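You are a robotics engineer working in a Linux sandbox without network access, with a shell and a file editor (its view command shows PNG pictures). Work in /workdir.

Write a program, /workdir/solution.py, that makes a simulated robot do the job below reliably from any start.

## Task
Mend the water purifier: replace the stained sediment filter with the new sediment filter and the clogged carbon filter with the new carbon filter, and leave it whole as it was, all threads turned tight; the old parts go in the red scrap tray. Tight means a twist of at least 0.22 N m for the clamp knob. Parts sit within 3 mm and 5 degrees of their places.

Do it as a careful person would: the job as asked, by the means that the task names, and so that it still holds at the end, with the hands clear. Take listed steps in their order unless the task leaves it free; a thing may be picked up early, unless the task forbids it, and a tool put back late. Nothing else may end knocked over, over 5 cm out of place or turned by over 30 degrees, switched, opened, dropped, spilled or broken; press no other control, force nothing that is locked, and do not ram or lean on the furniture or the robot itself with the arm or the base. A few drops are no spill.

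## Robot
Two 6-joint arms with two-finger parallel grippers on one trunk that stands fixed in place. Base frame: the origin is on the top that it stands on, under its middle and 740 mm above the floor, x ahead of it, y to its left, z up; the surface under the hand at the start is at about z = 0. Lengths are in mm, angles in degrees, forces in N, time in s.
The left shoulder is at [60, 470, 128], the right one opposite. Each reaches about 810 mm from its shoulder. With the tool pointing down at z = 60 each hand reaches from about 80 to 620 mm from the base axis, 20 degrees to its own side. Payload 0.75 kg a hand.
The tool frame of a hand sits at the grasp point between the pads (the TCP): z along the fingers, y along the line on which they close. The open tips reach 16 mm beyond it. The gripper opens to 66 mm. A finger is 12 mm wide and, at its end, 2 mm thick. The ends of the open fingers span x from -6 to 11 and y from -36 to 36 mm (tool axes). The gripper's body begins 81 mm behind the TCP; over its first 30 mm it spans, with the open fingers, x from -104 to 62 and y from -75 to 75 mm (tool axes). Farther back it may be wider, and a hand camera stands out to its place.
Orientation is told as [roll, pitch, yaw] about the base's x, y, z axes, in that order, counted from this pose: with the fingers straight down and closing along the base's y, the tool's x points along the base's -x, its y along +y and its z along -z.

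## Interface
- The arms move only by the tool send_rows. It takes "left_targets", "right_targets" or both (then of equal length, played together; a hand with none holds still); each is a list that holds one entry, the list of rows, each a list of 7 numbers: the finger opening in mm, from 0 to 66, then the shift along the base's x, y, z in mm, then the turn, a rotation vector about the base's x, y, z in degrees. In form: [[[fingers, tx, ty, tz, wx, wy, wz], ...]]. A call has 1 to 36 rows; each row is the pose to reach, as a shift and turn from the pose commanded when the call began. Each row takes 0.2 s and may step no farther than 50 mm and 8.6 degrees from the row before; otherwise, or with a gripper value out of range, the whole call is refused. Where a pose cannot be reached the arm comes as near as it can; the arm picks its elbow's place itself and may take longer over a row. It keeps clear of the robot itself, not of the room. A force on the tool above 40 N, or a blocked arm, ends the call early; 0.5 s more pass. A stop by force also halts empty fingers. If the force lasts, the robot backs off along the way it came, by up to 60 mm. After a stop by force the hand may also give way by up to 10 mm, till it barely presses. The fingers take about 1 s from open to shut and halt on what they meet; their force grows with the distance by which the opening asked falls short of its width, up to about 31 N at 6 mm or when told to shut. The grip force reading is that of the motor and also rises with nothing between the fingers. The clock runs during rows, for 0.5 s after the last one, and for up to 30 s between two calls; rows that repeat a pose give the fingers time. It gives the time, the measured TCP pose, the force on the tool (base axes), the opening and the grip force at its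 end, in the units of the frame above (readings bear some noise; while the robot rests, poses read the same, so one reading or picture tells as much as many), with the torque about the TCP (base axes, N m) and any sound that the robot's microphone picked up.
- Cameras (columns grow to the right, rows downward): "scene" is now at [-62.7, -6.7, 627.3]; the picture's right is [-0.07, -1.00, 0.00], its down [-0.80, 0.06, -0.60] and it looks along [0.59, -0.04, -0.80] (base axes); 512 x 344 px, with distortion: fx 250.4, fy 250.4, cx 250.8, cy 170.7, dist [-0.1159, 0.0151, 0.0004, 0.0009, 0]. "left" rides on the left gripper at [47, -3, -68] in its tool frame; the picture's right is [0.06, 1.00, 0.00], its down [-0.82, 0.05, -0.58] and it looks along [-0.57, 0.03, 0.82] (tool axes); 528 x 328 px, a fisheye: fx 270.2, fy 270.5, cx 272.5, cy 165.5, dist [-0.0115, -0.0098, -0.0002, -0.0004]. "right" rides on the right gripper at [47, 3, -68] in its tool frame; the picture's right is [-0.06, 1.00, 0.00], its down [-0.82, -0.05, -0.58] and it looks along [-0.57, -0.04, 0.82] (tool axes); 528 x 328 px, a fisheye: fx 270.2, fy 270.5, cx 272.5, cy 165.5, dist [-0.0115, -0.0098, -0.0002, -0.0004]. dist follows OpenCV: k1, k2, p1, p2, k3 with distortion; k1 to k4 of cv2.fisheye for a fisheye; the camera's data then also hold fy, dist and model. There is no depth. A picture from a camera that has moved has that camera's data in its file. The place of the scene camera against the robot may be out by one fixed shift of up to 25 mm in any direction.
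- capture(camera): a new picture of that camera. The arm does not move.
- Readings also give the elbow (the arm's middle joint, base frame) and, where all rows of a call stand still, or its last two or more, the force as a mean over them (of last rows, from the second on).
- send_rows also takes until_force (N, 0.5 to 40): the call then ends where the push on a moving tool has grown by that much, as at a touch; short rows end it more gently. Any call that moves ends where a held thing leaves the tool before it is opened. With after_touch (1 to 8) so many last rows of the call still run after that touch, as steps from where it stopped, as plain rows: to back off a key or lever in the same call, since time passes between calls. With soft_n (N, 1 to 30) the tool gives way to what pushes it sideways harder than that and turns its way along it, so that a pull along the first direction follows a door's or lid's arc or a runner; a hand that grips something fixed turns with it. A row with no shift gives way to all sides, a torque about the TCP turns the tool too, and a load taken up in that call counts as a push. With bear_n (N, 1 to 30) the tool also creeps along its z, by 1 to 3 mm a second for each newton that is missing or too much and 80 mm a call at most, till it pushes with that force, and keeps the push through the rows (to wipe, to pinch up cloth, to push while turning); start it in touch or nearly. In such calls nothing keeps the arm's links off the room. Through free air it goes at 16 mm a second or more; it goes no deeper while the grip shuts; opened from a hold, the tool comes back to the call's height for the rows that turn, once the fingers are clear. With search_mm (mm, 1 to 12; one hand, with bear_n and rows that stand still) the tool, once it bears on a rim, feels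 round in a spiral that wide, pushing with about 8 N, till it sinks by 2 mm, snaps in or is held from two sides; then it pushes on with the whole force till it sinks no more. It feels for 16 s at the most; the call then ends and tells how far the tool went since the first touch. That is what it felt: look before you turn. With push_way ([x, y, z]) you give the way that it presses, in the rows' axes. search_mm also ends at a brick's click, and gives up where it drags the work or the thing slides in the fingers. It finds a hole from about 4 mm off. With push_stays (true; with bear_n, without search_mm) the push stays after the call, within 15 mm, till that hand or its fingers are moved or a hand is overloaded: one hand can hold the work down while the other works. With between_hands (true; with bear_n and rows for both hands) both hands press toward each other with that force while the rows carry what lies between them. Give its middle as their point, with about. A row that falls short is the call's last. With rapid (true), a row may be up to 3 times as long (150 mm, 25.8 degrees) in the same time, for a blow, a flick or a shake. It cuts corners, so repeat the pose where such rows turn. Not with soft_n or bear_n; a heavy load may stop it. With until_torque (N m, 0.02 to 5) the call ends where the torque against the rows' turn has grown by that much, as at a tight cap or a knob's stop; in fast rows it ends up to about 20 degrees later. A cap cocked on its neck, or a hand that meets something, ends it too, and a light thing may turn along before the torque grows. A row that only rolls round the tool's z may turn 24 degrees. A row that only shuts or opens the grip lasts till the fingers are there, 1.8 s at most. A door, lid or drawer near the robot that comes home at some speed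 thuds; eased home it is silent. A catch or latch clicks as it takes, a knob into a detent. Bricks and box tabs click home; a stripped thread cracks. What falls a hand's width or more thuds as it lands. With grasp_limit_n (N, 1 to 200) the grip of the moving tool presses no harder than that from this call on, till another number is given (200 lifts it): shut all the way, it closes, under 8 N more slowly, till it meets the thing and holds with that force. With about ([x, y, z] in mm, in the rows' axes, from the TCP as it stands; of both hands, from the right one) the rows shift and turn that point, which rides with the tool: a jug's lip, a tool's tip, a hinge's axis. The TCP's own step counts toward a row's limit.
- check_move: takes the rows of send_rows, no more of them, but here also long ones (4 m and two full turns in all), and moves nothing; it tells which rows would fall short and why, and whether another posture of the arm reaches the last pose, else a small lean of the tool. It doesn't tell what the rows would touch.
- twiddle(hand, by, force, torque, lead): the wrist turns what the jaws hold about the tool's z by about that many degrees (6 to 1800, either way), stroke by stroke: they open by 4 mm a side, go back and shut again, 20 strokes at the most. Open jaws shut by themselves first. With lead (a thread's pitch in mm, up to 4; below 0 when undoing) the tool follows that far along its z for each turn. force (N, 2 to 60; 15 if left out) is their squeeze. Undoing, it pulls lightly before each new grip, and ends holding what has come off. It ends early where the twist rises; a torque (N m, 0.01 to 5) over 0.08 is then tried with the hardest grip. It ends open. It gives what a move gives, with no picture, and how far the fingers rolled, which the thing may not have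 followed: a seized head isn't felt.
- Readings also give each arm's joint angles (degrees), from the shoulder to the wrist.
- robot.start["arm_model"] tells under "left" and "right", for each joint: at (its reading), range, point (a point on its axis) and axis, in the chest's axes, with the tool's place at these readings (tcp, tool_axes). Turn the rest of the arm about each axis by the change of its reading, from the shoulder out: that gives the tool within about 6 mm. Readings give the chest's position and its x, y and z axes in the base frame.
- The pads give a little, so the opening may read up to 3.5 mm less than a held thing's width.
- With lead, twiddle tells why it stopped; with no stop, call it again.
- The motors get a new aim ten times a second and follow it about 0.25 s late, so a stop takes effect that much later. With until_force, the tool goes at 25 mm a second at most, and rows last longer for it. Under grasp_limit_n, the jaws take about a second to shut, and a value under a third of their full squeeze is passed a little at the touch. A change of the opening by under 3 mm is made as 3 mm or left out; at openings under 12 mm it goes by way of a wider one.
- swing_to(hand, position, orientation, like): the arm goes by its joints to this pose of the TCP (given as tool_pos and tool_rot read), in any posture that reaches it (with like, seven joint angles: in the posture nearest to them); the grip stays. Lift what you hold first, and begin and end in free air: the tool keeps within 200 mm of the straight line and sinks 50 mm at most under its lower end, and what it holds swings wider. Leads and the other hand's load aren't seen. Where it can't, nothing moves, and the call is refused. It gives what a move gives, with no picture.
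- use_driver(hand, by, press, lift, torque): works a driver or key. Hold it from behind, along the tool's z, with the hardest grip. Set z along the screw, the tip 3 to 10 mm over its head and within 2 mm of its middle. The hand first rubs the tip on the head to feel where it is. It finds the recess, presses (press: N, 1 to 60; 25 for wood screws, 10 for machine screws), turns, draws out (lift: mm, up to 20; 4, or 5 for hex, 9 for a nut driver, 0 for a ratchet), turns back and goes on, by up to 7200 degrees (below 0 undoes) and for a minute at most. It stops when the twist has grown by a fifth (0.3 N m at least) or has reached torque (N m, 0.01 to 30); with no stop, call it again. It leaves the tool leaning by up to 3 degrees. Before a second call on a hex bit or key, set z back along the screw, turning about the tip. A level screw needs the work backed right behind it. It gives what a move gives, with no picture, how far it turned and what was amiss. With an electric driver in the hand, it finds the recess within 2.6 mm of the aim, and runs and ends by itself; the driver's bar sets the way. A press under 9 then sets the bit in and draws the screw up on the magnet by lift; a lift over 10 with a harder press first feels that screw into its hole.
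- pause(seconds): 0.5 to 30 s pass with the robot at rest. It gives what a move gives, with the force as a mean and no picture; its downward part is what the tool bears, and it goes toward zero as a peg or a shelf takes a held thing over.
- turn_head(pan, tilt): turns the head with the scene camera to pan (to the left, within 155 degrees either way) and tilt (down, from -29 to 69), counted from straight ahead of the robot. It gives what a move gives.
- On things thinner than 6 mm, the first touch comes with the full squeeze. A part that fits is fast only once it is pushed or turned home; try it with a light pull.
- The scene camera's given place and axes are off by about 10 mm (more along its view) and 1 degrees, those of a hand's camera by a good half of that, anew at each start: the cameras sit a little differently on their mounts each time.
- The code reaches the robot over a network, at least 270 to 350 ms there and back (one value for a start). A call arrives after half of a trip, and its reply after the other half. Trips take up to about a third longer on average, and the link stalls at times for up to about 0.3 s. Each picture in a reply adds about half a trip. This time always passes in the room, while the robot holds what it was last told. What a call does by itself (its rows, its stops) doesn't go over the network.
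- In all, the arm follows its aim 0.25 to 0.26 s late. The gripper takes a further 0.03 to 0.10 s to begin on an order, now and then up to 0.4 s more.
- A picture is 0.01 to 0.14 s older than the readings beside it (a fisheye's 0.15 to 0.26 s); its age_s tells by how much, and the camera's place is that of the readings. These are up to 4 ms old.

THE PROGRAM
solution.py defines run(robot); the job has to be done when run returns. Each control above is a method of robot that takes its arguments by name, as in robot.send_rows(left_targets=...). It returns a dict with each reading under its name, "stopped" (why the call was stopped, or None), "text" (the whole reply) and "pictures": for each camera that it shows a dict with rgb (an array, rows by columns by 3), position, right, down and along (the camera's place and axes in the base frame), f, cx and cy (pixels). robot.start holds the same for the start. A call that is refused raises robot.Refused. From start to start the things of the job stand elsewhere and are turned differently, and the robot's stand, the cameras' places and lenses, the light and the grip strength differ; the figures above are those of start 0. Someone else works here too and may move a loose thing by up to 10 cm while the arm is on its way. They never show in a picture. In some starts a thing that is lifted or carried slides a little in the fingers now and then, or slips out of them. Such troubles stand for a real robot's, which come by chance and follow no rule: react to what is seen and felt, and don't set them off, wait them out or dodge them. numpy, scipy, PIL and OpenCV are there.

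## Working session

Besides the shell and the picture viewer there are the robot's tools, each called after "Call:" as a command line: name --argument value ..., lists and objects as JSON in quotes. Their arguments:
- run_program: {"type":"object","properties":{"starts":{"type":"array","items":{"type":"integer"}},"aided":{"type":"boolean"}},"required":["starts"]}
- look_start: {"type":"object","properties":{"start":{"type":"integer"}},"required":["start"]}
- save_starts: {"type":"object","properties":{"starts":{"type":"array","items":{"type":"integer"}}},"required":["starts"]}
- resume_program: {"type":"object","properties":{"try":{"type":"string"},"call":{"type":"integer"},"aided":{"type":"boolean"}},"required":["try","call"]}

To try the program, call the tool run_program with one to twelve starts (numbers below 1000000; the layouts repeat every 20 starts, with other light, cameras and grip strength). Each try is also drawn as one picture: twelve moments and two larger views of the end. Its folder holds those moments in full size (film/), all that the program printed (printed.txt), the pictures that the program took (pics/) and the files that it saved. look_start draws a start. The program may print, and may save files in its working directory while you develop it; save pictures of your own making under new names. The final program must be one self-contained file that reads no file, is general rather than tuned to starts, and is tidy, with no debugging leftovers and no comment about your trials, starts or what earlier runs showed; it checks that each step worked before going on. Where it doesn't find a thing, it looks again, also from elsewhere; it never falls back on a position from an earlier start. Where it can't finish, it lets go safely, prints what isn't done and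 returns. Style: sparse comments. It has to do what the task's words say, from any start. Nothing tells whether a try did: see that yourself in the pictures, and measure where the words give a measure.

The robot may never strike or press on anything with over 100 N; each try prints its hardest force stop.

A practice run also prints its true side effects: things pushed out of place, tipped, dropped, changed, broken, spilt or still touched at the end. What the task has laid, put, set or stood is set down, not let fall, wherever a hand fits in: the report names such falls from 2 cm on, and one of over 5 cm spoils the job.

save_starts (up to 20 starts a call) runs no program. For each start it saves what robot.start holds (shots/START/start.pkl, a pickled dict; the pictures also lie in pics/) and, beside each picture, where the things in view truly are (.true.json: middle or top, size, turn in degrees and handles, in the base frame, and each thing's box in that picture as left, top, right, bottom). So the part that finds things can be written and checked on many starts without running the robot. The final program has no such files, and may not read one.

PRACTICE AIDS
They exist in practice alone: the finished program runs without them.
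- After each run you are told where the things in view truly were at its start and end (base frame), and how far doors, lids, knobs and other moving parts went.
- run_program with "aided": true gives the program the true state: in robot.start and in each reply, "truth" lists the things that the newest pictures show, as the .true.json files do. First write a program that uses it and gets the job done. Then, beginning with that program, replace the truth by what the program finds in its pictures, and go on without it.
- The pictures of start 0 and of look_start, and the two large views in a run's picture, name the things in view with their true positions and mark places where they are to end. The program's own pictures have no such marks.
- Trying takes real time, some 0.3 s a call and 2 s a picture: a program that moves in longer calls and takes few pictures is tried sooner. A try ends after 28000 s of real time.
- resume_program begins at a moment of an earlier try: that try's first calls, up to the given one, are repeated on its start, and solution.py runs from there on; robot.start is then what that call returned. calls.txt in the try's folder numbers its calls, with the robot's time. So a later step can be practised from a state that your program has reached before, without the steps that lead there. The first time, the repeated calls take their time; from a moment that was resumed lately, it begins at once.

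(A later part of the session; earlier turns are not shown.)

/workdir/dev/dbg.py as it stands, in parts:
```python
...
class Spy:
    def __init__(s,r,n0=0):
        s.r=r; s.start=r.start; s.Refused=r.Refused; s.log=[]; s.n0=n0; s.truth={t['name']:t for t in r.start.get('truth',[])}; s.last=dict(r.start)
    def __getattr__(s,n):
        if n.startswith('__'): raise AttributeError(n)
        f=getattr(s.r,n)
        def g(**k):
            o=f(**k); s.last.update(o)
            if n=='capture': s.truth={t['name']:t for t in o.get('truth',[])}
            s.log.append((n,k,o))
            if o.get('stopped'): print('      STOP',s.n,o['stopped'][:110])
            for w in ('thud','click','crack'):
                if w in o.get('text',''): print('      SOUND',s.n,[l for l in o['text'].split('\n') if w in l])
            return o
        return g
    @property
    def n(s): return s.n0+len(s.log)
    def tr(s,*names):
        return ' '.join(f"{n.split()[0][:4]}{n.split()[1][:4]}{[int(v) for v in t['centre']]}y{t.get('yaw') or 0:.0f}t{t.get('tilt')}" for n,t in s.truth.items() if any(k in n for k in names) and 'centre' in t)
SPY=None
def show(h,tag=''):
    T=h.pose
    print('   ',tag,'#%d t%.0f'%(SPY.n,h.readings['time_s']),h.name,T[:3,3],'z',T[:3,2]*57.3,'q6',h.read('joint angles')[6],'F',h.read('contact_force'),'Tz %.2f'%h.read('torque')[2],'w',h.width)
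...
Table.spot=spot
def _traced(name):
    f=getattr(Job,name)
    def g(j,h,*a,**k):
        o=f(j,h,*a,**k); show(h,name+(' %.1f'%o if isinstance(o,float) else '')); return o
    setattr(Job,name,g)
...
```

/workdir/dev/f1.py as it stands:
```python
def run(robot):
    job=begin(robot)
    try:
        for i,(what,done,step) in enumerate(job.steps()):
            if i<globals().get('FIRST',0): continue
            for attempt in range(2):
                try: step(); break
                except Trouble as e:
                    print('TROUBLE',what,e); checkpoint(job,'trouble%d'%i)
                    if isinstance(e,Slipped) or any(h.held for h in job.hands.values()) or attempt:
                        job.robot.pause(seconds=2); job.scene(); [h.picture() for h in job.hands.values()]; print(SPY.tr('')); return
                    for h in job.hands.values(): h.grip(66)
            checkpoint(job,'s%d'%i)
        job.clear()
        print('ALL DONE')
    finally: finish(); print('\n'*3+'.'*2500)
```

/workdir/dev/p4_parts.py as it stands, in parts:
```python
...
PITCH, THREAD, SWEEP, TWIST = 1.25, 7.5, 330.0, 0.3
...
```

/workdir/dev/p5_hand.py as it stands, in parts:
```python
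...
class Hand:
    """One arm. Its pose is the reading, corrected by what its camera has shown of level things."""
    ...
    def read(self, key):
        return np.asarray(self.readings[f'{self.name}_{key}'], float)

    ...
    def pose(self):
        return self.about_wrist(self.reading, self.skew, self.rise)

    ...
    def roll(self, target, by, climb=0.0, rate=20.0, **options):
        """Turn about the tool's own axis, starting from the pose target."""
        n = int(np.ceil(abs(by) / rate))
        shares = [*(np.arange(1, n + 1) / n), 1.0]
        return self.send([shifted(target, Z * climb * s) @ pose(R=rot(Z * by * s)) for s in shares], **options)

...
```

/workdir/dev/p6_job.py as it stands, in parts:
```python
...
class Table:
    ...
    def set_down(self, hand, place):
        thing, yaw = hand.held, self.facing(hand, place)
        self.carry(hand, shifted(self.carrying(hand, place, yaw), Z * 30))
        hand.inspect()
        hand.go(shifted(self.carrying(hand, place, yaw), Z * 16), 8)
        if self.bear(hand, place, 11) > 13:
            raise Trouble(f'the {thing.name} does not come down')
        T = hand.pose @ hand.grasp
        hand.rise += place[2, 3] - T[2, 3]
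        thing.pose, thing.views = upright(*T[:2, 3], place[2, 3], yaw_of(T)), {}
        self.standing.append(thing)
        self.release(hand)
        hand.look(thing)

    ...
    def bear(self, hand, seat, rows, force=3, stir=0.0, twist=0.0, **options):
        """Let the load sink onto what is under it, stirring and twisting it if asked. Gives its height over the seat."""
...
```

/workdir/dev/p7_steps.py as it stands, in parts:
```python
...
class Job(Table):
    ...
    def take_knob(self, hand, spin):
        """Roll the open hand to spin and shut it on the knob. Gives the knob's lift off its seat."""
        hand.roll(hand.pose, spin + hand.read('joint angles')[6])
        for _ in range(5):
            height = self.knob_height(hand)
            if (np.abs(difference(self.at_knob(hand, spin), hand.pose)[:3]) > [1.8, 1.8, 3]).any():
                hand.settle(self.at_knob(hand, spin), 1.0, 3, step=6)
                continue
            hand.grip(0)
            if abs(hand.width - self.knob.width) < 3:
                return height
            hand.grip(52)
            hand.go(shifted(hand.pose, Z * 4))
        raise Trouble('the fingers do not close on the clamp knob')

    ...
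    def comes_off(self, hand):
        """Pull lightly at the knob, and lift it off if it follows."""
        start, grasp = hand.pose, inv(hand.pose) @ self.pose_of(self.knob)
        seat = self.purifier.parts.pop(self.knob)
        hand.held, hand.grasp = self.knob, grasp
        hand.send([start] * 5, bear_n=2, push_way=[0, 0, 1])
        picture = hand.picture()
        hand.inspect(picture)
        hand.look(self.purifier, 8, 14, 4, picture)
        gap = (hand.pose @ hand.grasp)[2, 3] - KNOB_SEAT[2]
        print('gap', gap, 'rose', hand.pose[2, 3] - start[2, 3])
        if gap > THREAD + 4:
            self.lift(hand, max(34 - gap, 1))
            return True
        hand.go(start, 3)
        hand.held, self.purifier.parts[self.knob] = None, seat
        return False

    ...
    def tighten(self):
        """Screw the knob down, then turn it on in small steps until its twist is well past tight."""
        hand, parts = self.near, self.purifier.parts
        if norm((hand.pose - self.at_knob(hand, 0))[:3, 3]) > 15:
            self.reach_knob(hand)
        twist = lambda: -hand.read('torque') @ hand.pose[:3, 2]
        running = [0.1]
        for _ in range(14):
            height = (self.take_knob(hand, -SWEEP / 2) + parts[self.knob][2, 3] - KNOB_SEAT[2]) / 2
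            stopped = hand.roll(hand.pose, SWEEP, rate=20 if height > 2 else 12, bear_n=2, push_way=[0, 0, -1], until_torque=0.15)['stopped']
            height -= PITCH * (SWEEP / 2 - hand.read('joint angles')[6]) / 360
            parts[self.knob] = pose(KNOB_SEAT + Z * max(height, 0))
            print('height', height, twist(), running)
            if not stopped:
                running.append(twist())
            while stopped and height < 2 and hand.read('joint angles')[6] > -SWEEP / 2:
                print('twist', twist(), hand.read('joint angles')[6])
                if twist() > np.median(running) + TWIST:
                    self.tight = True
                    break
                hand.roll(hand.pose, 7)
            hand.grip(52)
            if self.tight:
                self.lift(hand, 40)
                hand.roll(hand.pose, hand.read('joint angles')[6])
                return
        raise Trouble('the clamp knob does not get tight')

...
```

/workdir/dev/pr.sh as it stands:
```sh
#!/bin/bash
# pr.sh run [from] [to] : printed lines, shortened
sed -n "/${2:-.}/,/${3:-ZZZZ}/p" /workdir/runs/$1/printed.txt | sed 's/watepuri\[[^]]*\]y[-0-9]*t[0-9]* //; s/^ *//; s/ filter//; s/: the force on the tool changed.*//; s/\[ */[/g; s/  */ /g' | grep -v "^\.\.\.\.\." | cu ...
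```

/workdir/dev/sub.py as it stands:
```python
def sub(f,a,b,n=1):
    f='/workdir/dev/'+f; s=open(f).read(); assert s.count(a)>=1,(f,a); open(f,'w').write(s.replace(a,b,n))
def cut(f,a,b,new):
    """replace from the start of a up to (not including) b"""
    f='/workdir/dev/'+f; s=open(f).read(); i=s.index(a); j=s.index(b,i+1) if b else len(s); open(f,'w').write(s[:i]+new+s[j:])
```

View /workdir/v/m.png

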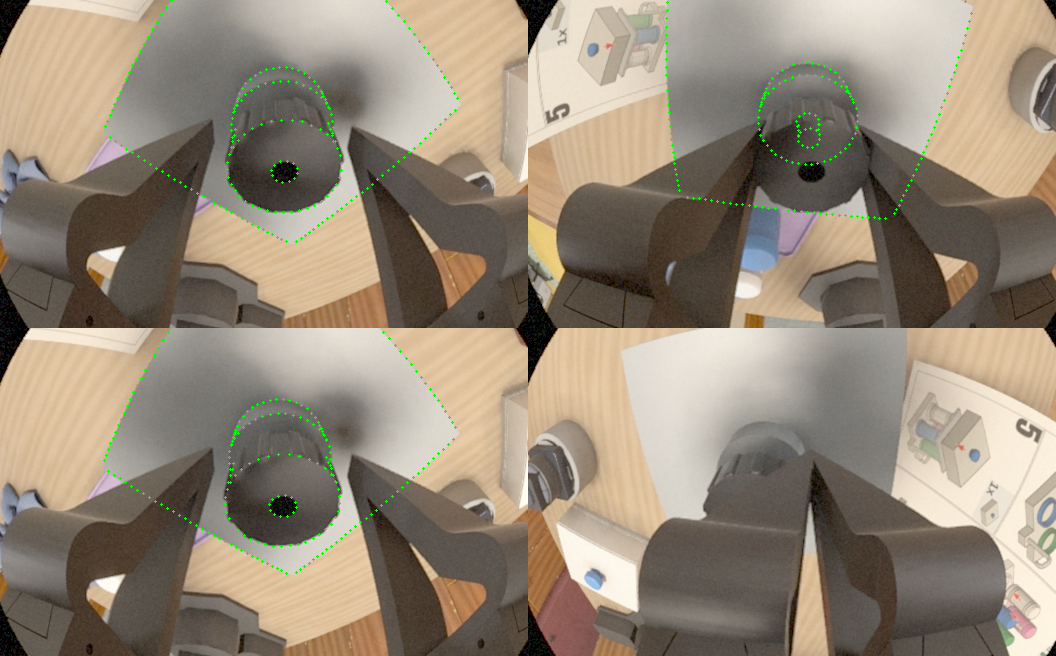

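```bash
cd /workdir; dev/pr.sh 026_start8 "== s8" | sed 's/clamknob\[[^]]*\]y[-0-9]*t[0-9]* *//' | cut -c1-150| grep -v "^close\|^seize\|^lift" | awk '/== s9/{s=1} /== s10/{s=2} /== s11/{s=0} s==0||(s==2&&!/^look/)' | cut -c1-140; for s in 3 7 8; do grep -E "gap |^ {9}[0-9]" runs/026_start$s/printed.txt | tr -s ' ' | tr '\n' ';'; echo; done
```

```text
== s8 done at call 265, t=700
look #268 l purifier ok q0.76 c0.85 2.6s [208.4 12.9] y-43.6 d [-2.5 -3.4] skew [-1.1 -0.2] rise -0.1 filthead[154, 259, 17]y-75t0 
look #271 l purifier ok q0.74 c0.82 1.8s [208.6 14.5] y-43.9 d [0.2 1.6] skew [-1.1 -0. ] rise 0.6 filthead[154, 259, 17]y-75t0
look #272 l purifier ok q0.74 c0.84 1.0s [208.4 14.7] y-43.8 d [-0.2 0.1] skew [-1.1 -0. ] rise 0.8 filthead[154, 259, 17]y-75t0
look #275 l head ok q0.85 c1.00 1.4s [149.9 263. ] y-77.0 d [-2. 2.1] skew [-1.1 1. ] rise -0.2 filthead[154, 259, 17]y-75t0
look #277 l head ok q0.80 c1.00 1.5s [152.8 260.8] y-77.1 d [2.9 -2.2] skew [-0.7 0.5] rise -1.3 filthead[154, 259, 17]y-75t0
look #281 l head ok q0.86 c1.00 0.3s [153.1 261.3] y-77.0 d [0.3 0.5] skew [-0.5 0.6] rise -1.2 filthead[154, 259, 17]y-75t0
inspect #284 head ok [2.4 0.1 35.4] axis [0.1 -0.1] at [151.1 266.8 18.4] y-76.7 filthead[152, 264, 35]y-75t1
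carry #285 t756 left [213.6 7.6 216. ] z [-0.3 -0.2 -57.3] q6 -1.0 F [-3.5 11.2 -5.6] Tz -0.08 w 39.3
inspect #286 head ok [2.4 0.1 35.4] axis [0.1 -0.1] at [212.8 9.8 180.6] y-44.1 filthead[215, 11, 195]y-43t1
27 3 0.0 0.0 {} [1.9 -0.6 42.4]
bear 42.4 #291 t778 left [210. 11.3 196.8] z [0.2 -1.1 -57.3] q6 -0.2 F [3.9 -8.6 5.2] Tz -0.01 w 39.3
20 5 2.5 0 {} [0.7 -0.2 15.1]
bear 15.1 #292 t782 left [209.4 12.5 169.5] z [0.1 -1.2 -57.3] q6 -0.1 F [1.8 -3. 1.1] Tz -0.02 w 39.1
20 5 2.5 0 {} [0.1 -0.1 2.1]
bear 2.1 #293 t787 left [208.9 13.5 156.6] z [0.5 -2.1 -57.3] q6 0.1 F [-1.8 5.1 2. ] Tz 0.07 w 38.9
release #295 t792 left [207.7 15.7 184.3] z [0. -1.1 -57.3] q6 -0.2 F [-2.6 7.3 -2.2] Tz 0.04 w 59.8
look #296 l purifier ok q0.84 c1.00 2.0s [206.8 17.8] y-45.2 d [-1.7 3.1] skew [-1.2 0.7] rise -1.1 filthead[211, 17, 136]y-44t0
== s10 done at call 317, t=848
height 5.82093543573429 0.07825609461650856 [0.1]
height 4.389327311295982 0.10032881874165216 [0.1, np.float64(0.07825609461650856)]
height 3.083061040132362 0.09978748405974885 [0.1, np.float64(0.07825609461650856), np.float64(0.10032881874165216)]
height 1.766544081233084 0.0908696708607903 [0.1, np.float64(0.07825609461650856), np.float64(0.10032881874165216), np.float64(0.09978748405
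height 0.5587011877203738 0.12832088164778072 [0.1, np.float64(0.07825609461650856), np.float64(0.10032881874165216), np.float64(0.099787484
height -0.6605377021078025 0.10072180505137 [0.1, np.float64(0.07825609461650856), np.float64(0.10032881874165216), np.float64(0.09978748405
STOP 371 stopped in row 22 (left hand): the torque grew by the amount asked; the commanded pose is now the measured one
height -0.9851082238504723 -0.2813104392049763 [0.1, np.float64(0.07825609461650856), np.float64(0.10032881874165216), np.float64(0.09978748
twist -0.2813104392049763 -78.8
twist 0.3488256872579478 -84.5
twist 0.4118399297620446 -91.5
== s11 done at call 376, t=1015
look #379 r purifier ok q0.84 c1.00 2.8s [208.3 16.6] y-46.4 d [-0.1 -3.6] skew [0.6 0.6] rise 1.1 filthead[211, 17, 135]y-44t0 
look #382 r purifier ok q0.81 c1.00 0.7s [206. 16.1] y-46.3 d [-2.3 -0.5] skew [0.6 1.1] rise 1.5 filthead[211, 17, 135]y-44t0 
look #384 r purifier ok q0.84 c1.00 0.6s [206.3 16.4] y-46.3 d [0.3 0.3] skew [0.7 0.8] rise 1.3 filthead[211, 17, 135]y-44t0 
look #387 r cover ok q0.93 c0.98 2.5s [19.4 -209.3] y-13.3 d [0.9 -1.5] skew [1. 0.2] rise 3.4 puricove[23, -213, 39]y-12t0
look #389 r cover ok q0.90 c0.91 0.9s [18.5 -207.8] y-13.0 d [-0.8 1.5] skew [0.8 -0.2] rise 2.7 puricove[23, -213, 39]y-12t0
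look #392 r cover ok q0.82 c0.84 0.3s [19.1 -208.2] y-12.8 d [0.6 -0.4] skew [0.7 -0.1] rise 2.6 puricove[23, -213, 39]y-12t0
inspect #395 cover ok [11.3 -0.1 79.7] axis [-7.5 0. ] at [19.3 -213.1 17.2] y-12.5 puricove[23, -217, 56]y-11t1
carry #396 t1070 right [208.1 24.3 272.1] z [2.4 7.6 -56.7] q6 0.5 F [-3. -12.8 -8.5] Tz 0.10 w 32.8
inspect #397 cover ok [11.6 -0. 79.5] axis [-7.6 -0.1] at [207.9 23.9 191.8] y-45.8 puricove[212, 21, 233]y-44t1
29 3 0.0 0.0 {} [-0.2 1. 6.2]
bear 6.2 #402 t1092 right [206.8 18.3 211.5] z [2.5 7.2 -56.8] q6 1.0 F [3.2 10.1 3.6] Tz 0.01 w 32.8
20 5 2.5 4 {} [-2. 3.5 -2. ]
bear -2.0 #403 t1097 right [206.8 18.4 203.4] z [3. 9.2 -56.5] q6 0.8 F [2.7 4.5 6.5] Tz 0.25 w 32.8
release #405 t1102 right [204. 9.6 228. ] z [2.4 7.5 -56.8] q6 0.8 F [-1.3 -7.2 -3.8] Tz 0.00 w 53.8
look #406 r purifier ok q0.85 c0.99 1.0s [208.2 22.1] y-46.5 d [1.9 5.7] skew [0.8 -0.1] rise 3.1 filthead[211, 17, 135]y-44t0 puricove[211,
== s12 done at call 406, t=1102
ALL DONE



 11 3 0.0 0.0 {} [2.6 0. 4. ];gap 18.40404287080338 rose 9.128130380546025; 11 3 0.0 0.0 {} [4. 4.1 9.6]; 11 3 0.0 0.0 {} [-0. 0.3 2.5]; 11 3 0.0 0.0 {} [-0. -6.4 9.1]; 11 3 0.0 0.0 {} [ 1.8 1.5 -1.8]; 14 3 0.0 0.0 {} [1.2 1.5 1.6];
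 11 3 0.0 0.0 {} [ 0.7 -3.3 8.2];gap 3.5329737370759347 rose -1.2597416152136134;gap 4.964651897866702 rose -1.450757788882754;gap 13.720952955455914 rose 5.327708690886482; 11 3 0.0 0.0 {} [-5.6 -2.4 8.3]; 11 3 0.0 0.0 {} [-0.5 -0. 3.5]; 11 3 0.0 0.0 {} [1.5 0.2 0.9]; 10 3 0.0 0.0 {} [ 1.2 1.1 -0.2]; 11 3 0.0 0.0 {} [2.8 0.1 3.5]; 11 3 0.0 0.0 {} [ 3.4 -5.2 0.8]; 14 3 0.0 0.0 {} [-0. 1.5 5.6]; 20 5 2.5 0 {} [0.1 2.8 0.4]; 26 3 0.0 0.0 {} [-0.9 -0.1 1.7]; 9 3 0.0 0.0 {} [0. 1.3 7.7]; 20 5 2.5 0 {} [0.5 0. 7.7]; 3 4 0.0 0.0 {'search_mm': 6} [-0.1 -0.9 1.6];
 11 3 0.0 0.0 {} [-0.8 0.2 2.5];gap 13.182662895221853 rose 6.137149122052392; 11 3 0.0 0.0 {} [-0.4 1. 3.6]; 11 3 0.0 0.0 {} [-0.6 -0.3 3.9]; 11 3 0.0 0.0 {} [1.5 0.6 1.7]; 11 3 0.0 0.0 {} [-0. -7.3 0.3]; 14 3 0.0 0.0 {} [0.8 1.1 0.6]; 11 3 0.0 0.0 {} [3.1 1.4 4.1]; 16 3 0.0 0.0 {} [ 0.3 -1.3 1.4]; 27 3 0.0 0.0 {} [ 1.9 -0.6 42.4]; 20 5 2.5 0 {} [ 0.7 -0.2 15.1]; 20 5 2.5 0 {} [ 0.1 -0.1 2.1]; 10 3 0.0 0.0 {} [ 1. -1.3 6.4]; 20 5 2.5 0 {} [ 0.4 0.2 -0.7]; 29 3 0.0 0.0 {} [-0.2 1. 6.2]; 20 5 2.5 4 {} [-2. 3.5 -2. ];
```

```bash
cd /workdir; cat > /tmp/s.py <<'E'
exec(open('/workdir/dev/sub.py').read())
sub('p5_hand.py',"""    @property
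    def outside(self):""",'''    @property
    def spin(self):
        """The wrist's roll about the tool's z."""
        return -self.side * self.read('joint angles')[6]

    @property
    def outside(self):''')
sub('p7_steps.py',"spin + hand.read('joint angles')[6])","spin - hand.spin)")
sub('p7_steps.py',"(SWEEP / 2 - hand.read('joint angles')[6])","(SWEEP / 2 + hand.spin)")
sub('p7_steps.py',"hand.read('joint angles')[6] > -SWEEP / 2","hand.spin < SWEEP / 2")
sub('p7_steps.py',"twist(), hand.read('joint angles')[6])","twist(), hand.spin)")
sub('p7_steps.py',"hand.roll(hand.pose, hand.read('joint angles')[6])","hand.roll(hand.pose, -hand.spin)")
sub('p7_steps.py',"[start] * 5, bear_n=2","[start] * 11, bear_n=2")
sub('p7_steps.py',"print('height', height, twist(), running)","print('height %.1f twist %.2f' % (height, twist()))")
sub('p6_job.py',"""        if self.bear(hand, place, 11) > 13:
            raise""","""        before, left = np.inf, self.bear(hand, place, 11)
        while before - left > 1.5 and left > -15:
            before, left = left, self.bear(hand, place, 6)
        if left > 15:
            raise""")
sub('dbg.py',"def _traced(name):","""_send=Hand.send
def send(h,*a,**k):
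    try: return _send(h,*a,**k)
    except Slipped:
        W=h.pose@h.grasp; print('SLIP',SPY.n,h.held.name,'at',W[:3,3],'t=%.0f'%SPY.last['time_s'],(SPY.log[-1][2]['stopped'] or '')[:30],'of',len(a[0])); raise
Hand.send=send
def _traced(name):""")
E
python3 /tmp/s.py; sed -i "s/print('\\\\n'\*3+'.'\*2500)/print('.'*2500)/" dev/f1.py; ./mk.sh f1
```

```text
(no output)
```

Call:
run_program --starts '[9,10,11,12,13,15,17,18]' --aided true

```text
start 9: the program ran to its end; ended at 1133 s after 395 calls; force stops 0; side effects: none; picture: runs/027_start9/film.png
truly, at the start (base frame, mm): water purifier middle [289.0, -34.0, 83.0], turned -120.0 degrees; new sediment filter middle [358.0, 323.0, 54.0], turned -88.0 degrees; new carbon filter middle [361.0, 251.0, 54.0], turned -88.0 degrees; purifier cover middle [303.0, -10.0, 164.0], turned -120.0 degrees; stained sediment filter middle [289.0, 42.0, 76.0], turned -120.0 degrees; clogged carbon filter middle [251.0, -24.0, 76.0], turned -120.0 degrees; scrap top [428.0, -292.0, 4.0], turned -61.0 degrees; purple spares tray middle [360.0, 287.0, 7.0], turned -88.0 degrees; red scrap tray middle [428.0, -292.0, 15.0], turned -61.0 degrees; purifier leaflet middle [611.0, 97.0, 133.0], turned -91.0 degrees
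truly, at the end (base frame, mm): water purifier middle [289.0, -34.0, 83.0], turned -120.0 degrees; new sediment filter middle [290.0, 41.0, 76.0], turned -123.0 degrees; new carbon filter middle [251.0, -24.0, 76.0], turned -121.0 degrees; membrane filter middle [316.0, -62.0, 76.0], turned -120.0 degrees; filter head middle [303.0, -11.0, 135.0], turned -121.0 degrees; purifier cover middle [302.0, -11.0, 164.0], turned -121.0 degrees; clamp knob middle [303.0, -10.0, 162.0], turned 159.0 degrees; stained sediment filter middle [464.0, -303.0, 54.0], turned 164.0 degrees; clogged carbon filter middle [386.0, -281.0, 54.0], turned -158.0 degrees; scrap top [428.0, -292.0, 4.0], turned -61.0 degrees; purple spares tray middle [360.0, 287.0, 7.0], turned -88.0 degrees; red scrap tray middle [428.0, -292.0, 15.0], turned -61.0 degrees; blue shorts middle [511.0, 528.0, 34.0], its own corners (two of the hem, then the upper outer ends) [[521.0, 574.0, 1.0], [392.0, 565.0, 1.0], [393.0, 460.0, 6.0], [541.0, 435.0, 2.0]], the middle of its top edge [435.0, 508.0, 1.0], 18% lying open
.....................................................................................................................................................................................................................................................................................................................................................................................................................................................................................................................................................................................................................................................................................................................................................................................................................................................................................................................................................................................................................................................................................................................................................................................................................................................................................................................................................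..............................................................................................................................................................................................................................................................................................................................................................................................................................................................................................................................................................................................................................................................................................................................................................................................................................................................................................................................................................................................................................................................................................................................................................................................................................................

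start 10: the program ran to its end; ended at 537 s after 203 calls; force stops 0; side effects: none; picture: runs/027_start10/film.png
truly, at the start (base frame, mm): water purifier middle [203.0, -22.0, 83.0], turned -168.0 degrees; new sediment filter middle [314.0, 288.0, 54.0], turned -88.0 degrees; new carbon filter middle [317.0, 216.0, 54.0], turned -88.0 degrees; membrane filter middle [200.0, -61.0, 76.0], turned -168.0 degrees; purifier cover middle [229.0, -16.0, 164.0], turned -168.0 degrees; clogged carbon filter middle [184.0, 13.0, 76.0], turned -168.0 degrees; scrap top [373.0, -307.0, 4.0], turned -86.0 degrees; purple spares tray middle [315.0, 252.0, 7.0], turned -88.0 degrees; purifier leaflet middle [539.0, 31.0, 133.0], turned -96.0 degrees; red scrap tray middle [373.0, -307.0, 15.0], turned -86.0 degrees
truly, at the end (base frame, mm): water purifier middle [203.0, -22.0, 83.0], turned -168.0 degrees; new sediment filter middle [188.0, 137.0, 50.0], turned -91.0 degrees; new carbon filter middle [317.0, 216.0, 54.0], turned -88.0 degrees; membrane filter middle [200.0, -61.0, 76.0], turned -168.0 degrees; mineral filter middle [275.0, -45.0, 76.0], turned -168.0 degrees; filter head middle [152.0, -249.0, 17.0], turned 166.0 degrees; purifier cover middle [25.0, 214.0, 39.0], turned 175.0 degrees; clamp knob middle [15.0, -208.0, 11.0], turned 163.0 degrees; stained sediment filter middle [402.0, -271.0, 54.0], turned 154.0 degrees; clogged carbon filter middle [184.0, 13.0, 76.0], turned -168.0 degrees; scrap top [373.0, -307.0, 4.0], turned -86.0 degrees; purple spares tray middle [315.0, 252.0, 7.0], turned -88.0 degrees; red scrap tray middle [373.0, -307.0, 15.0], turned -86.0 degrees; purifier leaflet middle [539.0, 31.0, 133.0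], turned -96.0 degrees; blue shorts middle [461.0, 478.0, 34.0], its own corners (two of the hem, then the upper outer ends) [[471.0, 524.0, 1.0], [342.0, 515.0, 1.0], [343.0, 410.0, 6.0], [491.0, 385.0, 2.0]], the middle of its top edge [385.0, 458.0, 1.0], 18% lying open
.............................................................................................................................................................................................................................................................................................................................................................................................................................................................................................................................................................................................................................................................................................................................................................................................................................................................................................................................................................................................................................................................................................................................................................................................................................................................................................................................................................................................................................................................................................................................................................................................................................................................................................................................................................................................................................................................................................................................................................................................................................................................................................................................................................................................................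......................................................................................................................................................................................................................................................................................................................................................................................

start 11: the program ran to its end; ended at 1253 s after 452 calls; force stops 0; side effects: none; picture: runs/027_start11/film.png
truly, at the start (base frame, mm): water purifier middle [283.0, -79.0, 83.0], turned -83.0 degrees; new sediment filter middle [334.0, 329.0, 54.0], turned 177.0 degrees; new carbon filter middle [390.0, 261.0, 54.0], turned -84.0 degrees; membrane filter middle [322.0, -85.0, 76.0], turned -83.0 degrees; mineral filter middle [313.0, -9.0, 76.0], turned -83.0 degrees; purifier cover middle [280.0, -51.0, 164.0], turned -83.0 degrees; stained sediment filter middle [238.0, -18.0, 76.0], turned -83.0 degrees; clogged carbon filter middle [247.0, -94.0, 76.0], turned -83.0 degrees; scrap top [388.0, -345.0, 4.0], turned -118.0 degrees; red scrap tray middle [388.0, -345.0, 15.0], turned -118.0 degrees; blue shorts middle [511.0, 528.0, 34.0], its own corners (two of the hem, then the upper outer ends) [[521.0, 574.0, 1.0], [392.0, 565.0, 1.0], [393.0, 460.0, 6.0], [541.0, 435.0, 2.0]], the middle of its top edge [435.0, 508.0, 1.0], 18% lying open; purple spares tray middle [386.0, 296.0, 7.0], turned -84.0 degrees; purifier leaflet middle [607.0, -37.0, 133.0], turned -90.0 degrees
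truly, at the end (base frame, mm): water purifier middle [283.0, -79.0, 83.0], turned -83.0 degrees; new sediment filter middle [238.0, -19.0, 76.0], turned 165.0 degrees; new carbon filter middle [247.0, -93.0, 76.0], turned -111.0 degrees; filter head middle [280.0, -51.0, 135.0], turned -83.0 degrees; purifier cover middle [278.0, -41.0, 168.0], turned -83.0 degrees; stained sediment filter middle [431.0, -336.0, 54.0], turned -177.0 degrees; clogged carbon filter middle [351.0, -357.0, 54.0], turned -153.0 degrees; scrap top [388.0, -345.0, 4.0], turned -118.0 degrees; red scrap tray middle [388.0, -345.0, 15.0], turned -118.0 degrees; purple spares tray middle [384.0, 297.0, 7.0], turned -83.0 degrees; blue shorts middle [511.0, 528.0, 34.0], its own corners (two of the hem, then the upper outer ends) [[521.0, 574.0, 1.0], [392.0, 565.0, 1.0], [393.0, 460.0, 6.0], [541.0, 435.0, 2.0]], the middle of its top edge [435.0, 508.0, 1.0], 18% lying open
........................................................................................................................................................................................................................................................................................................................................................................................................................................................................................................................................................................................................................................................................................................................................................................................................................................................................................................................................................................................................................................................................................................................................................................................................................................................................................................................................................................................................................................................................................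...........................................................................................................................................................................................................................................................................................................................................................................................................................................................................................................................................................................................................................................................................................................................................................................................................................................................................................................................................................................................................................................................................................................

start 12: the program ran to its end; ended at 97 s after 39 calls; force stops 0; side effects: none; picture: runs/027_start12/film.png
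truly, at the start (base frame, mm): water purifier middle [221.0, -52.0, 83.0], turned -75.0 degrees; new sediment filter middle [325.0, 322.0, 54.0], turned -88.0 degrees; new carbon filter middle [368.0, 251.0, 54.0], turned -74.0 degrees; purifier cover middle [214.0, -25.0, 164.0], turned -75.0 degrees; stained sediment filter middle [168.0, 2.0, 76.0], turned -75.0 degrees; clogged carbon filter middle [187.0, -72.0, 76.0], turned -75.0 degrees; scrap top [370.0, -280.0, 4.0], turned -96.0 degrees; red scrap tray middle [370.0, -280.0, 15.0], turned -96.0 degrees; purple spares tray middle [358.0, 285.0, 7.0], turned -74.0 degrees; purifier leaflet middle [592.0, -3.0, 133.0], turned -89.0 degrees
truly, at the end (base frame, mm): water purifier middle [221.0, -52.0, 83.0], turned -75.0 degrees; new sediment filter middle [325.0, 322.0, 54.0], turned -88.0 degrees; new carbon filter middle [368.0, 251.0, 54.0], turned -74.0 degrees; membrane filter middle [261.0, -52.0, 76.0], turned -75.0 degrees; mineral filter middle [241.0, 21.0, 76.0], turned -75.0 degrees; purifier cover middle [214.0, -25.0, 164.0], turned -75.0 degrees; stained sediment filter middle [168.0, 2.0, 76.0], turned -75.0 degrees; clogged carbon filter middle [187.0, -72.0, 76.0], turned -75.0 degrees; scrap top [370.0, -280.0, 4.0], turned -96.0 degrees; red scrap tray middle [370.0, -280.0, 15.0], turned -96.0 degrees; purple spares tray middle [358.0, 285.0, 7.0], turned -74.0 degrees; blue shorts middle [511.0, 528.0, 34.0], its own corners (two of the hem, then the upper outer ends) [[521.0, 574.0, 1.0], [392.0, 565.0, 1.0], [393.0, 460.0, 6.0], [541.0, 435.0, 2.0]], the middle of its top edge [435.0, 508.0, 1.0], 18% lying open
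................................................................................................................................................................................................................................................................................................................................................................................................................................................................................................................................................................................................................................................................................................................................................................................................................................................................................................................................................................................................................................................................................................................................................................................................................................................................................................................................................................................................................................................................................................................................................................................................................................................................................................................................................................................................................................................................................................................................................................................................................................................................................................................................................................................................................................................................................................................................................................................................................................................................................................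...................................................................................................

start 13: the program ran to its end; ended at 793 s after 301 calls; force stops 0; side effects: none; picture: runs/027_start13/film.png
truly, at the start (base frame, mm): water purifier middle [197.0, 10.0, 83.0], turned -134.0 degrees; new sediment filter middle [347.0, 273.0, 54.0], turned 152.0 degrees; new carbon filter middle [386.0, 204.0, 54.0], turned -91.0 degrees; membrane filter middle [218.0, -24.0, 76.0], turned -134.0 degrees; purifier cover middle [216.0, 30.0, 164.0], turned -134.0 degrees; stained sediment filter middle [215.0, 83.0, 76.0], turned -134.0 degrees; clogged carbon filter middle [163.0, 28.0, 76.0], turned -134.0 degrees; scrap top [340.0, -267.0, 4.0], turned -81.0 degrees; red scrap tray middle [340.0, -267.0, 15.0], turned -81.0 degrees; purple spares tray middle [386.0, 240.0, 7.0], turned -91.0 degrees; purifier leaflet middle [615.0, -100.0, 133.0], turned -94.0 degrees
truly, at the end (base frame, mm): water purifier middle [197.0, 10.0, 83.0], turned -134.0 degrees; new sediment filter middle [215.0, 83.0, 76.0], turned 103.0 degrees; new carbon filter middle [163.0, 28.0, 76.0], turned -98.0 degrees; membrane filter middle [218.0, -24.0, 76.0], turned -134.0 degrees; mineral filter middle [270.0, 31.0, 76.0], turned -134.0 degrees; filter head middle [138.0, 351.0, 17.0], turned -171.0 degrees; purifier cover middle [17.0, -209.0, 39.0], turned -100.0 degrees; clamp knob middle [14.0, 220.0, 11.0], turned 141.0 degrees; stained sediment filter middle [370.0, -238.0, 54.0], turned 175.0 degrees; clogged carbon filter middle [325.0, -299.0, 54.0], turned -150.0 degrees; scrap top [340.0, -266.0, 4.0], turned -81.0 degrees; purple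 spares tray middle [386.0, 240.0, 7.0], turned -91.0 degrees; red scrap tray middle [340.0, -266.0, 15.0], turned -81.0 degrees; blue shorts middle [511.0, 478.0, 34.0], its own corners (two of the hem, then the upper outer ends) [[521.0, 524.0, 1.0], [392.0, 515.0, 1.0], [393.0, 410.0, 6.0], [541.0, 385.0, 2.0]], the middle of its top edge [435.0, 458.0, 1.0], 18% lying open
....................................................................................................................................................................................................................................................................................................................................................................................................................................................................................................................................................................................................................................................................................................................................................................................................................................................................................................................................................................................................................................................................................................................................................................................................................................................................................................................................................................................................................................................................................................................................................................................................................................................................................................................................................................................................................................................................................................................................................................................................................................................................................................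...............................................................................................................................................................................................................................................................................................................................................................................................................................................................................................

start 15: the program ran to its end; ended at 492 s after 191 calls; force stops 0; side effects: wp old sediment is still touched; picture: runs/027_start15/film.png
truly, at the start (base frame, mm): water purifier middle [329.0, 0.0, 83.0], turned -116.0 degrees; new sediment filter middle [395.0, 278.0, 54.0], turned -104.0 degrees; new carbon filter middle [378.0, 208.0, 54.0], turned -104.0 degrees; membrane filter middle [359.0, -26.0, 76.0], turned -116.0 degrees; purifier cover middle [341.0, 25.0, 164.0], turned -116.0 degrees; stained sediment filter middle [324.0, 76.0, 76.0], turned -116.0 degrees; clogged carbon filter middle [291.0, 8.0, 76.0], turned -116.0 degrees; scrap top [382.0, -377.0, 4.0], turned -83.0 degrees; purple spares tray middle [386.0, 243.0, 7.0], turned -104.0 degrees; purifier leaflet middle [597.0, -116.0, 133.0], turned -85.0 degrees; red scrap tray middle [382.0, -377.0, 15.0], turned -83.0 degrees
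truly, at the end (base frame, mm): water purifier middle [329.0, 0.0, 83.0], turned -116.0 degrees; new sediment filter middle [395.0, 278.0, 54.0], turned -104.0 degrees; new carbon filter middle [378.0, 208.0, 54.0], turned -104.0 degrees; membrane filter middle [359.0, -26.0, 76.0], turned -116.0 degrees; mineral filter middle [392.0, 42.0, 76.0], turned -116.0 degrees; filter head middle [159.0, 240.0, 17.0], turned -166.0 degrees; purifier cover middle [20.0, -211.0, 39.0], turned -87.0 degrees; clamp knob middle [19.0, 207.0, 11.0], turned 164.0 degrees; stained sediment filter middle [250.0, -401.0, 258.0], turned 162.0 degrees; clogged carbon filter middle [291.0, 8.0, 76.0], turned -116.0 degrees; scrap top [382.0, -377.0, 4.0], turned -83.0 degrees; red scrap tray middle [382.0, -377.0, 15.0], turned -83.0 degrees; purple spares tray middle [386.0, 243.0, 7.0], turned -104.0 degrees; blue shorts middle [511.0, 478.0, 34.0], its own corners (two of the hem, then the upper outer ends) [[521.0, 524.0, 1.0], [392.0, 515.0, 1.0], [393.0, 410.0, 6.0], [541.0, 385.0, 2.0]], the middle of its top edge [435.0, 458.0, 1.0], 18% lying open
..........................................................................................................................................................................................................................................................................................................................................................................................................................................................................................................................................................................................................................................................................................................................................................................................................................................................................................................................................................................................................................................................................................................................................................................................................................................................................................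.........................................................................................................................................................................................................................................................................................................................................................................................................................................................................................................................................................................................................................................................................................................................................................................................................................................................................................................................................................................................................................................................................................................................................................................................................................................................................................................

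start 17: the program ran to its end; ended at 1130 s after 399 calls; force stops 0; side effects: none; picture: runs/027_start17/film.png
truly, at the start (base frame, mm): water purifier middle [301.0, -95.0, 83.0], turned -90.0 degrees; new sediment filter middle [331.0, 284.0, 54.0], turned -81.0 degrees; new carbon filter middle [342.0, 213.0, 54.0], turned -81.0 degrees; mineral filter middle [340.0, -29.0, 76.0], turned -90.0 degrees; purifier cover middle [301.0, -67.0, 164.0], turned -90.0 degrees; stained sediment filter middle [264.0, -29.0, 76.0], turned -90.0 degrees; clogged carbon filter middle [263.0, -105.0, 76.0], turned -90.0 degrees; scrap top [348.0, -320.0, 4.0], turned -97.0 degrees; red scrap tray middle [348.0, -320.0, 15.0], turned -97.0 degrees; purifier leaflet middle [554.0, -107.0, 133.0], turned -90.0 degrees; purple spares tray middle [337.0, 248.0, 7.0], turned -81.0 degrees
truly, at the end (base frame, mm): water purifier middle [301.0, -95.0, 83.0], turned -90.0 degrees; new sediment filter middle [263.0, -28.0, 76.0], turned -98.0 degrees; new carbon filter middle [263.0, -104.0, 76.0], turned -107.0 degrees; filter head middle [301.0, -67.0, 135.0], turned -91.0 degrees; purifier cover middle [295.0, -60.0, 172.0], turned -90.0 degrees; stained sediment filter middle [378.0, -293.0, 54.0], turned 159.0 degrees; clogged carbon filter middle [316.0, -341.0, 54.0], turned -151.0 degrees; scrap top [348.0, -320.0, 4.0], turned -97.0 degrees; red scrap tray middle [348.0, -320.0, 15.0], turned -97.0 degrees; blue shorts middle [461.0, 478.0, 34.0], its own corners (two of the hem, then the upper outer ends) [[471.0, 524.0, 1.0], [342.0, 515.0, 1.0], [343.0, 410.0, 6.0], [491.0, 385.0, 2.0]], the middle of its top edge [385.0, 458.0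, 1.0], 18% lying open; purple spares tray middle [337.0, 248.0, 7.0], turned -81.0 degrees
....................................................................................................................................................................................................................................................................................................................................................................................................................................................................................................................................................................................................................................................................................................................................................................................................................................................................................................................................................................................................................................................................................................................................................................................................................................................................................................................................................................................................................................................................................................................................................................................................................................................................................................................................................................................................................................................................................................................................................................................................................................................................................................................................................................................................................................................................................................................................................................................................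...............................................................................................................................................................................................

start 18: the program ran to its end; ended at 1110 s after 405 calls; force stops 0; side effects: none; picture: runs/027_start18/film.png
truly, at the start (base frame, mm): water purifier middle [339.0, -10.0, 83.0], turned -78.0 degrees; new sediment filter middle [297.0, 296.0, 54.0], turned -18.0 degrees; new carbon filter middle [316.0, 218.0, 54.0], turned -97.0 degrees; purifier cover middle [333.0, 17.0, 164.0], turned -78.0 degrees; stained sediment filter middle [287.0, 46.0, 76.0], turned -78.0 degrees; clogged carbon filter middle [304.0, -28.0, 76.0], turned -78.0 degrees; scrap top [278.0, -268.0, 4.0], turned -82.0 degrees; purple spares tray middle [320.0, 254.0, 7.0], turned -97.0 degrees; red scrap tray middle [278.0, -268.0, 15.0], turned -82.0 degrees; purifier leaflet middle [568.0, 14.0, 133.0], turned -93.0 degrees
truly, at the end (base frame, mm): water purifier middle [339.0, -10.0, 83.0], turned -78.0 degrees; new sediment filter middle [287.0, 45.0, 76.0], turned -13.0 degrees; new carbon filter middle [304.0, -29.0, 76.0], turned -131.0 degrees; filter head middle [333.0, 17.0, 135.0], turned -78.0 degrees; purifier cover middle [332.0, 16.0, 164.0], turned -78.0 degrees; clamp knob middle [333.0, 17.0, 162.0], turned -152.0 degrees; stained sediment filter middle [304.0, -232.0, 54.0], turned -155.0 degrees; clogged carbon filter middle [254.0, -297.0, 54.0], turned -144.0 degrees; scrap top [278.0, -268.0, 4.0], turned -82.0 degrees; red scrap tray middle [278.0, -268.0, 15.0], turned -82.0 degrees; purple spares tray middle [320.0, 254.0, 7.0],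 turned -97.0 degrees; blue shorts middle [461.0, 478.0, 34.0], its own corners (two of the hem, then the upper outer ends) [[471.0, 524.0, 1.0], [342.0, 515.0, 1.0], [343.0, 410.0, 6.0], [491.0, 385.0, 2.0]], the middle of its top edge [385.0, 458.0, 1.0], 18% lying open
...............................................................................................................................................................................................................................................................................................................................................................................................................................................................................................................................................................................................................................................................................................................................................................................................................................................................................................................................................................................................................................................................................................................................................................................................................................................................................................................................................................................................................................................................................................................................................................................................................................................................................................................................................................................................................................................................................................................................................................................................................................................................................................................................................................................................................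....................................................................................................................................................................................................................................................................................................................................................................................
```

```bash
cd /workdir; for s in 9 10 11 12 13 15 17 18; do echo "-- $s"; grep -E "FAIL|TROUBLE|SLIP|SOUND|ALL DONE|^twist" runs/027_start$s/printed.txt | tr -s ' ' | cut -c1-150; done
```

```text
-- 9
twist -0.27225065817904714 82.0
twist 0.4016547050316509 87.1
ALL DONE
-- 10
 look #174 l new sediment filter FAIL q0.84 c0.19 0.9s [181.1 135.1] y-2.7 d [0. 0.] skew [-2.8 0.6] rise 1.1 newsedi[188, 137, 50]y-91t0
 look #188 r new sediment filter FAIL q0.74 c0.42 0.2s [184.8 140.8] y-2.7 d [0. 0.] skew [ 2.5 -1.6] rise 4.5 newsedi[188, 137, 50]y-91t0
TROUBLE fit the new sediment filter the new sediment filter is not where it was seen
 look #199 l new sediment filter FAIL q0.84 c0.27 0.3s [181.1 132.7] y-2.6 d [0. 0.] skew [-3. 0.1] rise 0.9 newsedi[188, 137, 50]y-91t0
TROUBLE fit the new sediment filter the new sediment filter is not where it was seen
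-- 11
twist -0.2492099191222147 44.4
twist 0.14976147995600073 50.2
twist 0.17872931352745314 57.4
twist 0.35927727064569603 64.2
twist 0.40743855326565026 71.2
twist 0.4684304806206174 77.9
 look #413 l cover FAIL q0.17 c0.32 1.2s [ 32.6 214.7] y-18.9 d [0. 0.] skew [ 0.7 -0.4] rise -1.3 puricove[31, 133, 39]y-105t0
TROUBLE put the cover back the cover is not where it was seen
 look #426 l cover FAIL q0.42 c0.97 1.2s [ 32.6 214.7] y-18.9 d [0. 0.] skew [ 0.7 -0.4] rise -1.3 puricove[31, 133, 39]y-105t0
ALL DONE
-- 12
 look #7 l purifier FAIL q0.41 c0.57 2.1s [706.8 165.4] y13.5 d [0. 0.] skew [0. 0.] rise 0.0 puricove[214, -25, 164]y-75t0
 look #11 l purifier FAIL q0.44 c0.78 5.0s [695. 83.6] y-3.0 d [0. 0.] skew [0. 0.] rise 0.0 puricove[214, -25, 164]y-75t0
 look #15 l purifier FAIL q0.42 c0.81 5.0s [706.4 165.2] y13.5 d [0. 0.] skew [0. 0.] rise 0.0 puricove[214, -25, 164]y-75t0
TROUBLE find the parts the left hand cannot make out the purifier
 look #24 l purifier FAIL q0.33 c0.83 3.3s [728.8 158.2] y11.7 d [0. 0.] skew [0. 0.] rise 0.0 puricove[214, -25, 164]y-75t0
 look #28 l purifier FAIL q0.39 c0.80 1.1s [729.6 159.3] y11.7 d [0. 0.] skew [0. 0.] rise 0.0 puricove[214, -25, 164]y-75t0
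 look #32 l purifier FAIL q0.42 c0.79 1.3s [723. 87.3] y5.3 d [0. 0.] skew [0. 0.] rise 0.0 puricove[214, -25, 164]y-75t0
TROUBLE find the parts the left hand cannot make out the purifier
-- 13
 look #259 l filter head FAIL q0.20 c0.64 1.1s [188.1 271.2] y-79.3 d [0. 0.] skew [ 0.4 -0.9] rise 0.6 filthead[138, 351, 17]y-171t0
TROUBLE put the filter head back the filter head is not where it was seen
 look #273 l filter head FAIL q0.23 c0.56 2.8s [188.1 271.2] y-79.3 d [0. 0.] skew [ 0.4 -0.9] rise 0.6 filthead[138, 351, 17]y-171t0
TROUBLE put the filter head back the left hand does not get to the filter head
-- 15
 look #174 r scrap tray FAIL q0.89 c0.00 0.7s [ 378.3 -362.2] y4.6 d [0. 0.] skew [ 0.4 -0.5] rise 2.4 redscra[382, -377, 15]y-83t0
 look #179 r scrap tray FAIL q0.79 c0.00 0.8s [ 378.9 -367.9] y6.0 d [0. 0.] skew [ 0.4 -0.5] rise 2.4 redscra[382, -377, 15]y-83t0
 look #184 r scrap tray FAIL q0.47 c0.78 0.9s [ 378.9 -367.9] y6.1 d [0. 0.] skew [ 0.4 -0.5] rise 2.4 redscra[382, -377, 15]y-83t0
TROUBLE scrap the stained sediment filter the scrap tray cannot be made out
-- 17
twist -0.3012027293991657 47.1
twist 0.4106382586787102 52.1
twist 0.36019895914280753 59.8
twist 0.27037814343351857 67.0
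twist 0.42906543692525695 73.3
twist 0.5502741287467215 80.3
ALL DONE
-- 18
twist -0.31242990151565087 43.0
twist 0.44208147251367824 48.4
ALL DONE
```

```bash
cd /workdir; f(){ dev/pr.sh $1 "$2" "$3" | sed 's/clamknob\[[^]]*\]y[-0-9]*t[0-9]* *//; s/filthead\[[^]]*\]y[-0-9]*t[0-9]* *//' | cut -c1-150| grep -v "^close\|^seize\|^lift\|^[0-9]" ; }; f 027_start17 "== s11"; f 027_start11 "== trouble" | tail -17; for s in 9 18; do f 027_start$s "== s11" | tail -10 | head -8; done
```

```text
== s11 done at call 366, t=1028
look #369 l purifier ok q0.85 c0.97 3.0s [291.7 -59.5] y-91.8 d [-9.9 5.6] skew [0.3 2.3] rise -1.7 
look #372 l purifier ok q0.93 c1.00 0.9s [294.2 -61.5] y-91.3 d [2.5 -2. ] skew [0.2 1.7] rise -4.9 
look #375 l purifier ok q0.89 c0.99 1.6s [288.9 -61.8] y-90.9 d [-5.4 -0.4] skew [-0.8 1.6] rise -8.4 
look #378 l cover ok q0.94 c0.97 2.4s [14.4 209.9] y-11.2 d [-2.9 3.5] skew [1.3 1.2] rise 0.2 puricove[19, 210, 39]y-101t0
look #380 l cover ok q0.92 c1.00 0.9s [17.2 206.5] y-10.5 d [2.8 -3.4] skew [1.9 0.5] rise -2.4 puricove[19, 210, 39]y-101t0
look #384 l cover ok q0.78 c0.89 0.2s [17.5 206.6] y-10.3 d [0.3 0.1] skew [1.7 0.6] rise -2.1 puricove[19, 210, 39]y-101t0
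inspect #387 cover ok [27.9 0.2 76.1] axis [-22.9 0.1] at [17.5 207.9 16.2] y-10.8 puricove[19, 212, 55]y-101t1
carry #388 t1096 left [286.2 -64.5 271.2] z [9. -21.2 -52.5] q6 -0.3 F [-4.8 10.2 -7.2] Tz -0.09 w 32.7
inspect #389 cover ok [27.9 0.1 76.3] axis [-23.3 0.4] at [288.2 -69.2 190. ] y-1.9 puricove[296, -68, 237]y-90t3
bear 3.1 #394 t1119 left [284.9 -55.9 209.1] z [10.2 -22.2 -51.9] q6 0.9 F [3.5 -8. 2.5] Tz -0.13 w 32.7
release #396 t1123 left [280. -42.4 230. ] z [9.9 -21.2 -52.3] q6 1.2 F [0.6 -1.4 -2.9] Tz -0.01 w 53.8
look #397 l purifier ok q0.87 c1.00 0.8s [279.8 -43.4] y-90.2 d [-9.1 18.5] skew [-0.5 5.4] rise -2.6 puricove[295, -60, 172]y-90t5 clamknob
== s12 done at call 397, t=1123
ALL DONE
look #418 l purifier ok q0.83 c1.00 1.4s [275.9 -46.7] y-87.1 d [-2.7 1. ] skew [-0.4 0.3] rise -2.2 
look #421 l purifier ok q0.88 c1.00 0.8s [278.3 -47.7] y-86.8 d [2.4 -1. ] skew [-0.8 0. ] rise -3.1 
look #423 l purifier ok q0.88 c1.00 1.3s [278. -47.4] y-86.8 d [-0.2 0.3] skew [-0.9 0.1] rise -2.8 
look #426 l cover FAIL q0.42 c0.97 1.2s [32.6 214.7] y-18.9 d [0. 0.] skew [0.7 -0.4] rise -1.3 puricove[31, 133, 39]y-105t0
spot #429 cover ok q0.90 c0.81 0.5s [39.2 136.4 0. ] y-16 puricove[31, 133, 39]y-105t0
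look #431 l cover ok q0.88 c0.97 1.2s [35. 139.2] y-18.7 d [-4.2 2.7] skew [1. 0.2] rise -0.9 puricove[31, 133, 39]y-105t0
look #433 l cover ok q0.90 c1.00 0.8s [29.9 130.7] y-18.1 d [-5. -8.5] skew [-0.5 -0.7] rise -2.7 puricove[31, 133, 39]y-105t0
look #436 l cover ok q0.73 c0.89 0.3s [30.7 129.9] y-18.0 d [0.8 -0.7] skew [-0.4 -0.8] rise -2.8 puricove[31, 133, 39]y-105t0
inspect #439 cover ok [23.8 -0.6 78. ] axis [-19.4 0.6] at [30.6 135.2 13.3] y-18.7 puricove[31, 139, 53]y-104t1
carry #440 t1213 left [276.6 -52.7 277. ] z [8.1 -18.4 -53.7] q6 -0.5 F [-3.8 14. -8.7] Tz -0.06 w 32.8
inspect #441 cover ok [23.9 -0.7 78.3] axis [-19.7 0.5] at [278.5 -57.4 195.3] y2.0 puricove[279, -57, 237]y-83t2
bear 6.7 #446 t1236 left [275.8 -42.6 213.2] z [8.6 -18.9 -53.4] q6 0.6 F [4.8 -10.3 5.2] Tz -0.02 w 32.8
bear 1.3 #447 t1241 left [277.6 -40.1 207.7] z [9.6 -20.1 -52.8] q6 1.6 F [-2.7 6.2 2.6] Tz 0.24 w 32.8
release #449 t1245 left [272.9 -28.1 215.3] z [8.6 -17.5 -53.9] q6 1.4 F [-0.3 0.9 -4. ] Tz 0.06 w 53.9
look #450 l purifier ok q0.78 c0.88 0.8s [279.2 -28.8] y-86.8 d [1.2 18.6] skew [0.8 2.4] rise -0.4 puricove[278, -41, 168]y-83t4 clamknob[2
== s12 done at call 450, t=1245
ALL DONE
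look #377 r cover ok q0.88 c0.96 1.5s [20.7 -206.2] y-2.0 d [-1. 2.5] skew [4.2 1.6] rise 3.3 puricove[37, -212, 39]y-98t0
look #380 r cover ok q0.80 c0.89 0.3s [21.3 -204.6] y-1.7 d [0.6 1.6] skew [3.8 1.4] rise 2.9 puricove[37, -212, 39]y-98t0
inspect #383 cover ok [14.3 0.2 78.9] axis [-11.2 -0.3] at [21.9 -208.4 16.4] y-1.2 puricove[36, -216, 56]y-97t1
carry #384 t1100 right [283.8 7.1 271.5] z [5.5 9.7 -56.2] q6 0.1 F [-5.2 -12. -9.6] Tz 0.08 w 32.8
inspect #385 cover ok [14.5 0.3 79. ] axis [-11.3 -0.6] at [284.7 7.9 191.3] y-28.3 puricove[303, -6, 233]y-120t1
bear -0.5 #390 t1122 right [281.9 0.1 204.7] z [6.3 10.8 -55.9] q6 2.1 F [5.7 12. 4.6] Tz 0.22 w 32.8
release #392 t1126 right [278.2 -7.8 229.4] z [5.7 9.2 -56.3] q6 2.2 F [0.4 0.9 -3.1] Tz -0.06 w 53.8
look #393 r purifier ok q0.85 c0.95 1.0s [285.1 3.3] y-118.0 d [2. 1.4] skew [4.7 1.4] rise 4.0 puricove[302, -11, 164]y-121t0 clamknob[303
look #389 r cover ok q0.87 c0.98 0.2s [19.1 -203.4] y12.6 d [0.2 -0.3] skew [-2.1 -1. ] rise 1.7 puricove[13, -204, 39]y-75t0
inspect #392 cover ok [23.8 0. 77.7] axis [-17.6 -0.3] at [19.7 -208.5 16.6] y12.4 puricove[14, -208, 56]y-76t1
carry #393 t1071 right [332.4 16.8 271.8] z [8.7 15.1 -54.6] q6 0.2 F [-6.7 -10.5 -8.3] Tz -0.11 w 32.2
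inspect #394 cover ok [25.5 1.1 82. ] axis [-18. -1.4] at [332.1 17.6 185.9] y13.6 puricove[328, 24, 228]y-77t1
bear 6.7 #399 t1093 right [333.6 6.7 217.6] z [10.5 15.4 -54.2] q6 0.9 F [3.9 6.2 1.8] Tz -0.01 w 32.2
bear -2.8 #400 t1098 right [334.1 6.9 207.9] z [11.6 17.2 -53.4] q6 0.7 F [2.7 3.3 4.7] Tz 0.02 w 32.0
release #402 t1102 right [327.4 -5. 217.8] z [10.2 14.6 -54.5] q6 0.7 F [1. 0.8 -2.8] Tz 0.00 w 54.1
look #403 r purifier ok q0.80 c0.95 1.9s [339.2 14.8] y-77.8 d [3.4 5.6] skew [-2. -1.1] rise -0.5 puricove[332, 16, 164]y-78t0 clamknob[333,
```

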